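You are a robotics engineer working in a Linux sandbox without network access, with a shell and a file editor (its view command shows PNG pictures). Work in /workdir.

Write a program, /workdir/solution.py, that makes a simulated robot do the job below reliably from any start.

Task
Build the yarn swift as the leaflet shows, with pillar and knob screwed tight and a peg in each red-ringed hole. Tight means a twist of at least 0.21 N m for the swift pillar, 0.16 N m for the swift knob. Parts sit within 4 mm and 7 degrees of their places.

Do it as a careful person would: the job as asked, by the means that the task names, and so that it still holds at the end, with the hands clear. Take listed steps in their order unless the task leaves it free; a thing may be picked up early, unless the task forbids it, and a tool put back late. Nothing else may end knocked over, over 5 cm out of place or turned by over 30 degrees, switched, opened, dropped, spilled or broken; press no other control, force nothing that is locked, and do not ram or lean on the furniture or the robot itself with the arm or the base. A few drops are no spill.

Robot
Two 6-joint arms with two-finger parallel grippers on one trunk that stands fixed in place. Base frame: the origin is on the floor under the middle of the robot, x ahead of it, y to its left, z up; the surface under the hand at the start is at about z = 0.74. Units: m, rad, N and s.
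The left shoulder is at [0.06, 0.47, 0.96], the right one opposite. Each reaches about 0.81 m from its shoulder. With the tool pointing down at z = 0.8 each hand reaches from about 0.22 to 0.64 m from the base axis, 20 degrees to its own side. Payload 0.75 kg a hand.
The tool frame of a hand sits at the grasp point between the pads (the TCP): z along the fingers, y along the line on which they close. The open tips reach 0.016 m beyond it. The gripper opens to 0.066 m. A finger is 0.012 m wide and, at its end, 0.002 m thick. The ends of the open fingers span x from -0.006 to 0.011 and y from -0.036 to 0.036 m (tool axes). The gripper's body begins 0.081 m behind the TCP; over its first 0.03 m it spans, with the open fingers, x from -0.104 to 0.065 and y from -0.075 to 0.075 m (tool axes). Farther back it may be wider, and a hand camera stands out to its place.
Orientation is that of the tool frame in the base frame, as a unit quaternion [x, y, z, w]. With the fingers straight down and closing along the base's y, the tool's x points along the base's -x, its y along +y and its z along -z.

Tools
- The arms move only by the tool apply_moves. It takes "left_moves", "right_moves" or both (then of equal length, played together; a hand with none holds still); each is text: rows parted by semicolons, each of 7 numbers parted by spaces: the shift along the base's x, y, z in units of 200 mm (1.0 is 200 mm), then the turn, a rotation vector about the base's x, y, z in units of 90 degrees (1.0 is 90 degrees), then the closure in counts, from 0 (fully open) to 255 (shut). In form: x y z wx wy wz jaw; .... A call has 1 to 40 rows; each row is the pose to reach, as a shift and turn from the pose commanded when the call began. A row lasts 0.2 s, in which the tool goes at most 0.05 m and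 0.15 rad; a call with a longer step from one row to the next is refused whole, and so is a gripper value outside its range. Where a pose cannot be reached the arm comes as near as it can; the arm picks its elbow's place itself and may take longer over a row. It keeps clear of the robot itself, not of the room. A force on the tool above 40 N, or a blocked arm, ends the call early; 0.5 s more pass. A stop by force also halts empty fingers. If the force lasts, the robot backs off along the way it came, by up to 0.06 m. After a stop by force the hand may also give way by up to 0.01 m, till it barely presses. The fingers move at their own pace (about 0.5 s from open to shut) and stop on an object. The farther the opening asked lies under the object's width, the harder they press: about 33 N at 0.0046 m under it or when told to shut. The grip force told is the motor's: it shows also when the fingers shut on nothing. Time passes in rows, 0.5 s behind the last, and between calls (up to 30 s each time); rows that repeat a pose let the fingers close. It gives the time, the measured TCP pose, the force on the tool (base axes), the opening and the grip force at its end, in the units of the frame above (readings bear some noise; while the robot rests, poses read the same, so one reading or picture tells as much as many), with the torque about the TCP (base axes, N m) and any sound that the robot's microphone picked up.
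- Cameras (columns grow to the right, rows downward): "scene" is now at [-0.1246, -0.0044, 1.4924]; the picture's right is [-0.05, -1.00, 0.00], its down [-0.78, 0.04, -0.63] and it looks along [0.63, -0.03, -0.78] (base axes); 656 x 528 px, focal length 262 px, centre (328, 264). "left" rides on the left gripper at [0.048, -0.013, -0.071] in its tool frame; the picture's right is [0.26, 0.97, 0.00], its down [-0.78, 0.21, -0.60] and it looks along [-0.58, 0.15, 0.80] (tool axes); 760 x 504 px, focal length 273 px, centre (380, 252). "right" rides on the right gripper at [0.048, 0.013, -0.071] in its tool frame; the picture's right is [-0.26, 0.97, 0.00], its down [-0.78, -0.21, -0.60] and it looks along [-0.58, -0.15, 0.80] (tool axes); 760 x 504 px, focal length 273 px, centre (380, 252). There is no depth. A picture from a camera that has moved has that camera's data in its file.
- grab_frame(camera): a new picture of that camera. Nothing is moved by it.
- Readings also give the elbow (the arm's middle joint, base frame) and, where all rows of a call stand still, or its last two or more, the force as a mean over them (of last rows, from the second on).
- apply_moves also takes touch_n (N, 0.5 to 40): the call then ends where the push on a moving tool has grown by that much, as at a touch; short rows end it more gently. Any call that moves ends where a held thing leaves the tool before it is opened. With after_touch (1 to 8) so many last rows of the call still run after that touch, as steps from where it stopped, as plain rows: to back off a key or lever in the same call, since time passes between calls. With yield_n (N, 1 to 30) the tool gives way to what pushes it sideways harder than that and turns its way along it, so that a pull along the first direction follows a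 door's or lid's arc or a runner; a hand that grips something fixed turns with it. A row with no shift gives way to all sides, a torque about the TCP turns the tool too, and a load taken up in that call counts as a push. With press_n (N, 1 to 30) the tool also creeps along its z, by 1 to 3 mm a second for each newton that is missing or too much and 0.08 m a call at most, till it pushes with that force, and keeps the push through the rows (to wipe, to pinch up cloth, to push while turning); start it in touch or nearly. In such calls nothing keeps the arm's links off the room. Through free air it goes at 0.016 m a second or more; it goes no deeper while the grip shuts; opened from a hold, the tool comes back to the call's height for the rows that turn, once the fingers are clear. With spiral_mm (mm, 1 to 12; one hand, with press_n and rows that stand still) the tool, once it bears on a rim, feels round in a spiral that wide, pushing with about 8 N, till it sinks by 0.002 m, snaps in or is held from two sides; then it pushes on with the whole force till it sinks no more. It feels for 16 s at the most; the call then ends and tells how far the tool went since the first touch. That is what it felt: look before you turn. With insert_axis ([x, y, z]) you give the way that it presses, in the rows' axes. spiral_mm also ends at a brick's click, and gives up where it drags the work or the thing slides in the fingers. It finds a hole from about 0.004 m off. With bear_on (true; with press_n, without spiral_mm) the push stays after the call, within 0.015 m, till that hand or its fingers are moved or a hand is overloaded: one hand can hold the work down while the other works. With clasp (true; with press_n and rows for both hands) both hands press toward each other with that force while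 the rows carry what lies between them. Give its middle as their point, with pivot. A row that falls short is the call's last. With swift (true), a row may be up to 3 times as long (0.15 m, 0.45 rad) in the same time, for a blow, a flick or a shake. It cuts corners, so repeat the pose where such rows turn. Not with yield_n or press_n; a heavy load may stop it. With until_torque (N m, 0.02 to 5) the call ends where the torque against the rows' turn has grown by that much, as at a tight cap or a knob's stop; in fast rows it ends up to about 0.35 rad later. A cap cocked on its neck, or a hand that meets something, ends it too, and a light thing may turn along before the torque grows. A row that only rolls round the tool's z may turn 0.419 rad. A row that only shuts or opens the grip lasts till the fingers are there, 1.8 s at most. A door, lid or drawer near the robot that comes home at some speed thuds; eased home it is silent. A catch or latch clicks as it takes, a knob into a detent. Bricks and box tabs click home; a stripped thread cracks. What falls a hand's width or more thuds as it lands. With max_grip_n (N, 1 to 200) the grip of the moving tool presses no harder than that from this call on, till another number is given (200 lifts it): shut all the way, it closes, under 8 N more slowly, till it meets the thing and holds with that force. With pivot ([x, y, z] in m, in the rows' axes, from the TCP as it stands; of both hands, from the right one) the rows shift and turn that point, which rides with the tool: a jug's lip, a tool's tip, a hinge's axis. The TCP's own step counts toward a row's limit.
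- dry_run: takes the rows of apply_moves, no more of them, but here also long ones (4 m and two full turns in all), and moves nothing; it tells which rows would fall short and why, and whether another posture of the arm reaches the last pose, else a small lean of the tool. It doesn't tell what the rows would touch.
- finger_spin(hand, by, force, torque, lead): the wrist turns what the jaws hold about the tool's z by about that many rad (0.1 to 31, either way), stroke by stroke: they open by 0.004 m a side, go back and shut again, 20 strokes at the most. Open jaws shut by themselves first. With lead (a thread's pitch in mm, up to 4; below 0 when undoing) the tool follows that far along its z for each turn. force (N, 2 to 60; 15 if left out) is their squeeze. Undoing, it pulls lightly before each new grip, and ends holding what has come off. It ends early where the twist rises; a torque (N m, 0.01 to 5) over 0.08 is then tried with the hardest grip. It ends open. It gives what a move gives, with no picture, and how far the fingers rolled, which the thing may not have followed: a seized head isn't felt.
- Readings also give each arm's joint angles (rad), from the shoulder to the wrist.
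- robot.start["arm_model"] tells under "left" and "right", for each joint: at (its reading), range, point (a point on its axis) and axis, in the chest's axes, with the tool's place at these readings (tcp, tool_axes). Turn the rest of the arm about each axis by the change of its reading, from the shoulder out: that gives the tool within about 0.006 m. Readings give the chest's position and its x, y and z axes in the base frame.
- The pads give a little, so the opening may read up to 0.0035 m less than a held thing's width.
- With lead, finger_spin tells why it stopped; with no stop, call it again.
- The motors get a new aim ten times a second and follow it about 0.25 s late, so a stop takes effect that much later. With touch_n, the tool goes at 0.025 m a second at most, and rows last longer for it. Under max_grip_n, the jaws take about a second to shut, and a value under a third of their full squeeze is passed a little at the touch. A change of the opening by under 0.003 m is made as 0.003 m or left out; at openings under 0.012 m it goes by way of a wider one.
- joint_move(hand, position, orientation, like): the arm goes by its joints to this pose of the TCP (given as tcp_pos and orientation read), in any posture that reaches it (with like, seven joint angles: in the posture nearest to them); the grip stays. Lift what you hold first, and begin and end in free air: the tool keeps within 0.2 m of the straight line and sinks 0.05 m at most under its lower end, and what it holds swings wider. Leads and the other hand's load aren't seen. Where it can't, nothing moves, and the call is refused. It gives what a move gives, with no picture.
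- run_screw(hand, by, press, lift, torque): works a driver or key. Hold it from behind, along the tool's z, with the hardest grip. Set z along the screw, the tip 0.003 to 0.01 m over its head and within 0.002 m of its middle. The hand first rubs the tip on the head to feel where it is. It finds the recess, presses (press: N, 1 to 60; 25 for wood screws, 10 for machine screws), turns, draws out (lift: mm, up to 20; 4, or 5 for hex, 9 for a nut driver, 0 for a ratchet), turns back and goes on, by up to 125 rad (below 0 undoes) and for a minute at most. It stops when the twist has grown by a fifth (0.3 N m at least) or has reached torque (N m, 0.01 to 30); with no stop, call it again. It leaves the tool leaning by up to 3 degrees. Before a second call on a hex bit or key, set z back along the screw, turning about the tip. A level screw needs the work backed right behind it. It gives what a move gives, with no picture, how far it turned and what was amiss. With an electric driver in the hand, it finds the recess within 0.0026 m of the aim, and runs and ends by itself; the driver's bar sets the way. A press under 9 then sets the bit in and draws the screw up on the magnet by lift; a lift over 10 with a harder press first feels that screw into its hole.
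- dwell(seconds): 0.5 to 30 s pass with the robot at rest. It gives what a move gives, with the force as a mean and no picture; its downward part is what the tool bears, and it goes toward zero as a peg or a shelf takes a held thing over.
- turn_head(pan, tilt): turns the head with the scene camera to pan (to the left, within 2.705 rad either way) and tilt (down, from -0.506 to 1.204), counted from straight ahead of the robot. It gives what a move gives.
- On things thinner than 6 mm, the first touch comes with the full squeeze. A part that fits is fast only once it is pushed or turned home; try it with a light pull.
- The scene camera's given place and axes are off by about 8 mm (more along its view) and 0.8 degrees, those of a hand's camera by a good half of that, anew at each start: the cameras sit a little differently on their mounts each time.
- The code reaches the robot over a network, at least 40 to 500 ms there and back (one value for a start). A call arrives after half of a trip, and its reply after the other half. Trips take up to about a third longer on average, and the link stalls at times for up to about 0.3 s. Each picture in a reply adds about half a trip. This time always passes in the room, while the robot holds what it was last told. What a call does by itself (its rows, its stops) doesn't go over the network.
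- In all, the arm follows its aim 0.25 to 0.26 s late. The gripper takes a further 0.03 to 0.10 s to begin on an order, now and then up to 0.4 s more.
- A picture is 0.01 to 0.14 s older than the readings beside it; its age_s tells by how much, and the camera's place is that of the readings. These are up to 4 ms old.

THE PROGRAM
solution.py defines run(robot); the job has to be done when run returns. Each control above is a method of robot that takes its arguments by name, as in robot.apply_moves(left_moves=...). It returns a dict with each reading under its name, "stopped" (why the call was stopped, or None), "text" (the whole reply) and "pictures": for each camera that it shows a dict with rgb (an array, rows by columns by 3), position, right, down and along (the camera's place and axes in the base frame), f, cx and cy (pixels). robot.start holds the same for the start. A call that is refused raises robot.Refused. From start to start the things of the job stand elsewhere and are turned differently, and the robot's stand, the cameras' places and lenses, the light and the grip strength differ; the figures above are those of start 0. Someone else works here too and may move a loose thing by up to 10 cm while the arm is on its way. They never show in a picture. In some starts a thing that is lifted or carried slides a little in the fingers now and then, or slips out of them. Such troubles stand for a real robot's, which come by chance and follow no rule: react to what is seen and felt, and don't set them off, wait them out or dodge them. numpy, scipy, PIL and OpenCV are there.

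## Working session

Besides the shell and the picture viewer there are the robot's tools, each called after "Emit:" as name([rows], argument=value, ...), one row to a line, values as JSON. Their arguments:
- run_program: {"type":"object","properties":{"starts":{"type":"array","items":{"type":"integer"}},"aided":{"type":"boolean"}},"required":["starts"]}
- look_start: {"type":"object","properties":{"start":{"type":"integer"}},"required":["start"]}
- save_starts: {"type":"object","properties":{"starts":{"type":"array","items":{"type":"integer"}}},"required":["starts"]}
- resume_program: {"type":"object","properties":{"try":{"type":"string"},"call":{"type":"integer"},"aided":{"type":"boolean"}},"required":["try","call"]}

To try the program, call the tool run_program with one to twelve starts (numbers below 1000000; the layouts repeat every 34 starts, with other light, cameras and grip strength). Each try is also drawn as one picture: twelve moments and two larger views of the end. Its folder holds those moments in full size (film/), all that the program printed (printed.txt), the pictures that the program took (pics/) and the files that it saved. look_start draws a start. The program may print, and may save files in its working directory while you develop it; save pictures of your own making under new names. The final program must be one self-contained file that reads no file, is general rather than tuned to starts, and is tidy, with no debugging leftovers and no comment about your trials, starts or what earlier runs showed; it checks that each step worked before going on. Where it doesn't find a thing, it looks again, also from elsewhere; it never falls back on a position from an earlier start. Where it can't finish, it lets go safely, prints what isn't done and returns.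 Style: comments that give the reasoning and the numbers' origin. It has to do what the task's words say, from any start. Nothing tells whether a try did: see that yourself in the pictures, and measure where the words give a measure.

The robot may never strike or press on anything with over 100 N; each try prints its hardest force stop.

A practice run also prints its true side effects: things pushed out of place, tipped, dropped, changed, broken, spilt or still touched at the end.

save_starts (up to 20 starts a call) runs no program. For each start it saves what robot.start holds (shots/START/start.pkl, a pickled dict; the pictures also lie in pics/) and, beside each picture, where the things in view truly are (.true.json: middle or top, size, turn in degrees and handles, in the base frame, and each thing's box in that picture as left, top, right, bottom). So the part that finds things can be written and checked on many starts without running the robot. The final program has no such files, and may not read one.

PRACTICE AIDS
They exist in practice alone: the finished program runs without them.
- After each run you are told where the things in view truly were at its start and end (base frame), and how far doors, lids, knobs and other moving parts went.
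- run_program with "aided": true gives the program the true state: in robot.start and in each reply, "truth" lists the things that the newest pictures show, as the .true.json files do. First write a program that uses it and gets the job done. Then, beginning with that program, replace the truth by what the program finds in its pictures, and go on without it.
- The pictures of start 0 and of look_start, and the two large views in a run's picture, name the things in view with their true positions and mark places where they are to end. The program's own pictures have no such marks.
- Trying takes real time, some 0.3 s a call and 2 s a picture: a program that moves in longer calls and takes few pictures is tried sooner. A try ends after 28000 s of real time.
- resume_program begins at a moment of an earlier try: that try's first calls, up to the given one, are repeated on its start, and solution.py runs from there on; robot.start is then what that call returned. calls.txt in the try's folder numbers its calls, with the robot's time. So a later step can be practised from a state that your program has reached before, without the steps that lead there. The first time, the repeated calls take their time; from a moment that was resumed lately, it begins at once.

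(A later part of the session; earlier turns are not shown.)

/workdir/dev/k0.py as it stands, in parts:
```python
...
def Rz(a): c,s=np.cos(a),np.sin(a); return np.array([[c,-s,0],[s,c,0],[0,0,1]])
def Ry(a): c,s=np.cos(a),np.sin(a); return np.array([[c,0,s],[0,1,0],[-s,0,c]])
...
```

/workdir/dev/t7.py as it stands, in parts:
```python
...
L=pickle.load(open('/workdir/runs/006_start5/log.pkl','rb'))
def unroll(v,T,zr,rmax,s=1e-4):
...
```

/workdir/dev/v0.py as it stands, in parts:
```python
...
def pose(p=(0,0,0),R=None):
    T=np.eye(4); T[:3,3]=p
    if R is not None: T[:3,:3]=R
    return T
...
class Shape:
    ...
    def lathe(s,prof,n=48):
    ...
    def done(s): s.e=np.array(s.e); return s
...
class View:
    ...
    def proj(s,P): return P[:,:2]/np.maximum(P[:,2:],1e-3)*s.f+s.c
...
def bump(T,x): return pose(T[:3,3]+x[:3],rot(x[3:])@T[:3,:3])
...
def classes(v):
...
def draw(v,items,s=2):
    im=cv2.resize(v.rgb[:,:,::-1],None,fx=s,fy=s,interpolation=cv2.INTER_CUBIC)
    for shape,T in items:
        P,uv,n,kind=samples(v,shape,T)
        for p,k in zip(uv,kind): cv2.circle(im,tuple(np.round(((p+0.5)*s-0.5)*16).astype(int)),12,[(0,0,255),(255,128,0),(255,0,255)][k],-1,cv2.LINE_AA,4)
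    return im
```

View /workdir/dev/t.png

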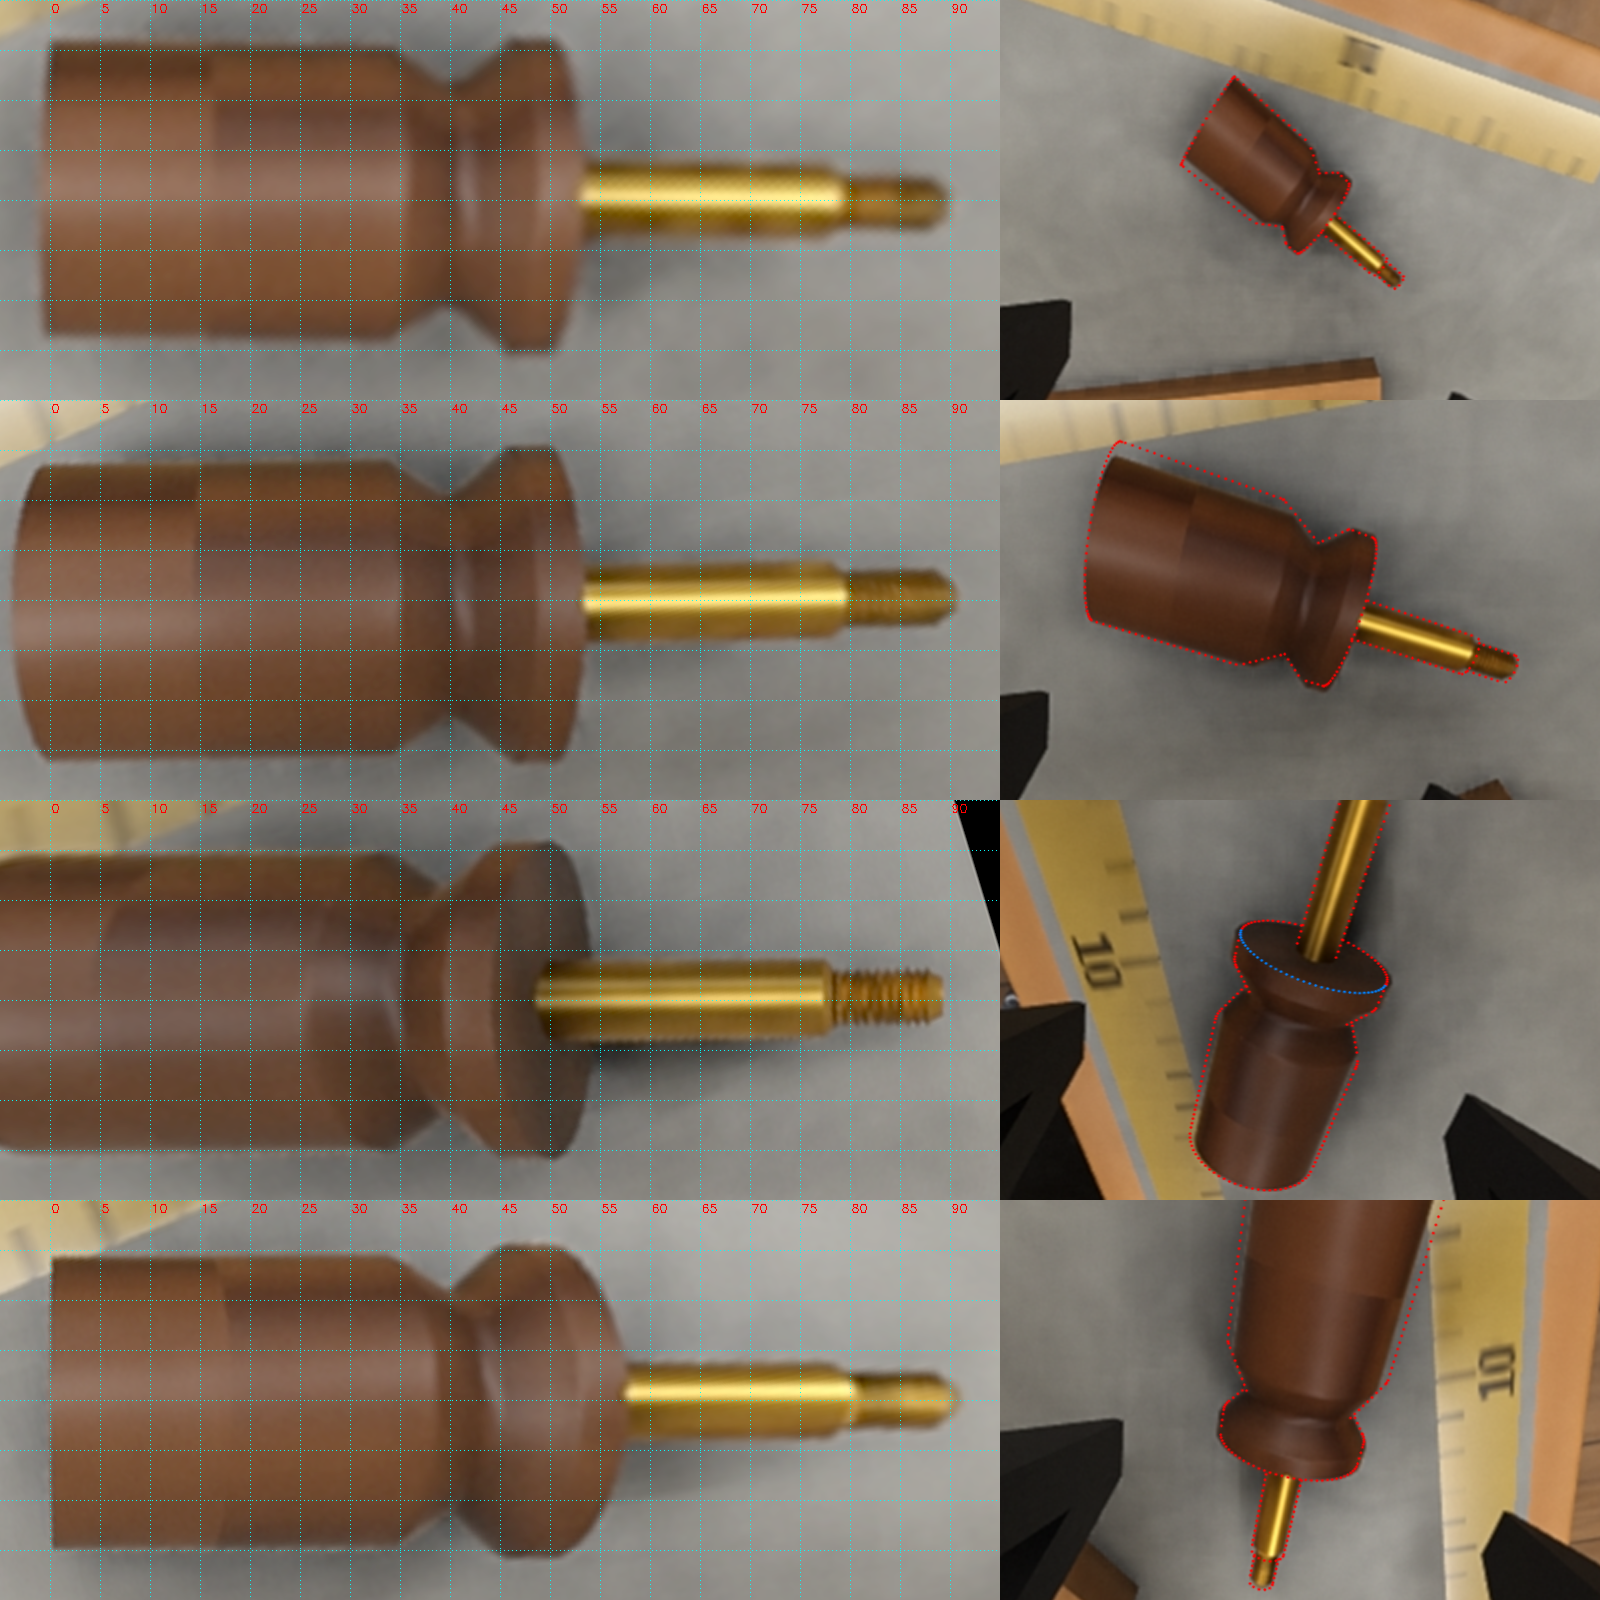

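```bash
cd /workdir; export OMP_NUM_THREADS=1; cat > dev/t8.py <<'E'
from t7 import *
mm=lambda p:[(a/1000,b/1000) for a,b in p]
pil=Shape().lathe(mm([(0,0),(15,0),(15,34),(11,40),(16,46),(16,50),(4,50),(4,78),(3,79),(3,87.5),(2,89),(0,89)])).done()
knob=Shape().lathe(mm([(0,0),(14,0),(14,17),(11,21.5),(6,23.5),(0,24)])).done()
peg=Shape().lathe(mm([(0,16),(7,16),(7,82),(9,88),(9,92),(6,97.5),(0,99)])).done()
def tryfit(i,sh,W,sig=.03):
    v=View(L[i][2]); classes(v); best=None
    ins=np.maximum(v.cl['brown'],v.cl['pale']) if sh is pil else v.cl['brown']*(v.g<.6*v.level)
    for dx in(-.012,0,.012):
      for dy in(-.012,0,.012):
        T,H,q=fit(v,sh,inv(v.T)@bump(W,np.r_[dx,dy,0,0,0,0]),[.01]*3+[sig]*3,ins,(30,24,16,10,6,4,3,2.5,2.5))
        if best is None or q>best[0]: best=(q,T)
    print(i,best[0],(v.T@best[1])[:3,2:].T); return v,best[1]
out=[]
def show(v,T,sh,z):
    im=draw(v,[(sh,T)],2); c=v.proj(ap(T,np.array([[0,0,z]])))[0]*2
    crop=cv2.getRectSubPix(im,(600,400),tuple(c))
    out.append(np.hstack([unroll(v,T,(-.005,.105),.02)[:400,:1100],crop]))
a=np.array([np.cos(np.radians(67)),np.sin(np.radians(67)),0])
W=pose(np.array([.306,.346,.756])-a*.0445,Rz(np.radians(67))@Ry(np.pi/2))
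show(*tryfit(22,pil,W,.1),pil,.04)
for i in(18,19): show(*tryfit(i,knob,pose([.454,.146,.74]),.05),knob,.012)
for i,p in((22,[.419,.336]),(19,[.456,.243])): show(*tryfit(i,peg,pose([*p,.744]),.05),peg,.05)
cv2.imwrite('t.png',np.vstack(out))
E
cd dev; python3 t8.py
```

```text
22 0.9523809523809523 [[0.4  0.92 0.01]
 [0.29 0.3  0.76]]
18 0.5486725663716814 [[0.13 0.15 0.98]
 [0.46 0.14 0.74]]
19 0.7962962962962963 [[-0.    0.01  1.  ]
 [ 0.46  0.14  0.74]]
22 0.6033057851239669 [[0.   0.   1.  ]
 [0.42 0.33 0.75]]
19 0.9629629629629629 [[-0.02  0.01  1.  ]
 [ 0.44  0.23  0.75]]
```

View /workdir/dev/t.png

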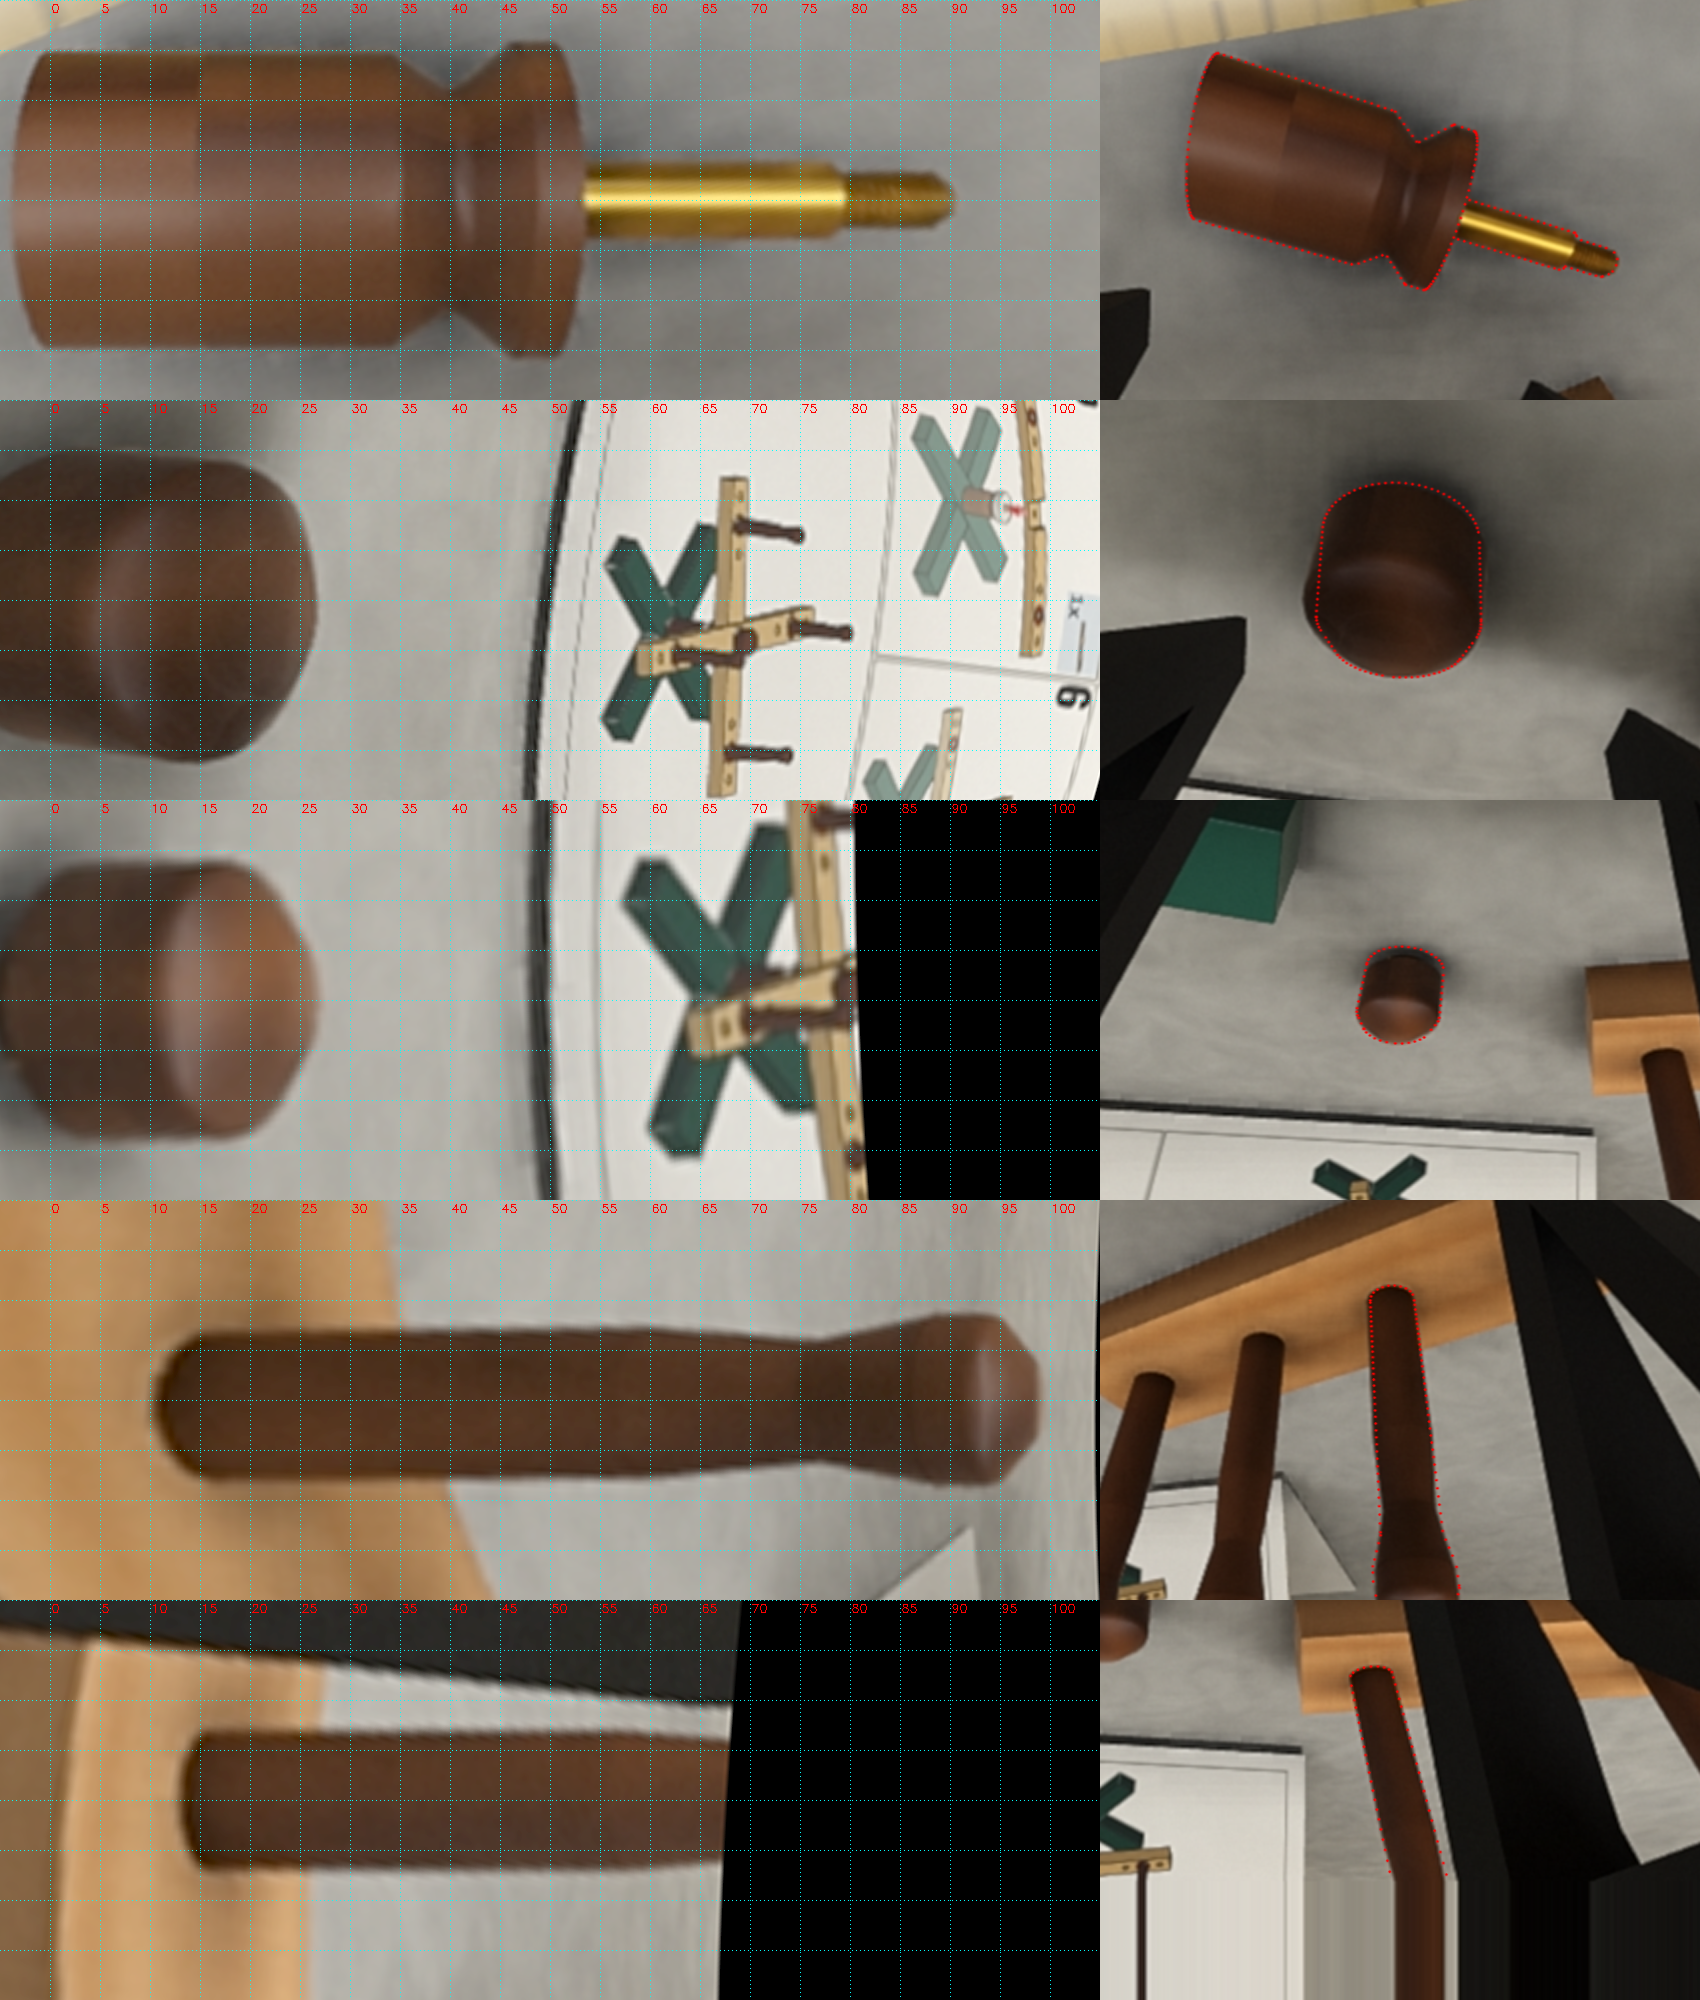

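```bash
cd /workdir/dev; export OMP_NUM_THREADS=1; cat > t9.py <<'E'
from k0 import *
L=[l for l in pickle.load(open('/workdir/runs/008_start30/log.pkl','rb')) if 'pic' in l]
out=[]
for i in(0,2,4,5,7,9):
    l=L[i]; im=l['pic']['rgb'][:,:,::-1]; im=(255*(im/255.)**0.5).astype(np.uint8).copy()
    for x in range(0,760,50): im[::5,x]=(0,255,255); cv2.putText(im,str(x),(x+1,10),0,.35,(0,0,255))
    for y in range(0,504,50): im[y,::5]=(0,255,255); cv2.putText(im,str(y),(1,y-1),0,.35,(0,0,255))
    out.append(cv2.resize(im,None,fx=1.3,fy=1.3,interpolation=cv2.INTER_CUBIC)); print(l['h'],l['rd'][l['h']+'_width'],l['pic']['f'])
cv2.imwrite('t.png',np.hstack([np.vstack(out[:3]),np.vstack(out[3:])]))
E
python3 t9.py
```

```text
left 0.066 273.2
left 0.033 273.2
left 0.0 273.2
right 0.066 273.2
right 0.033 273.2
right 0.0 273.2
```

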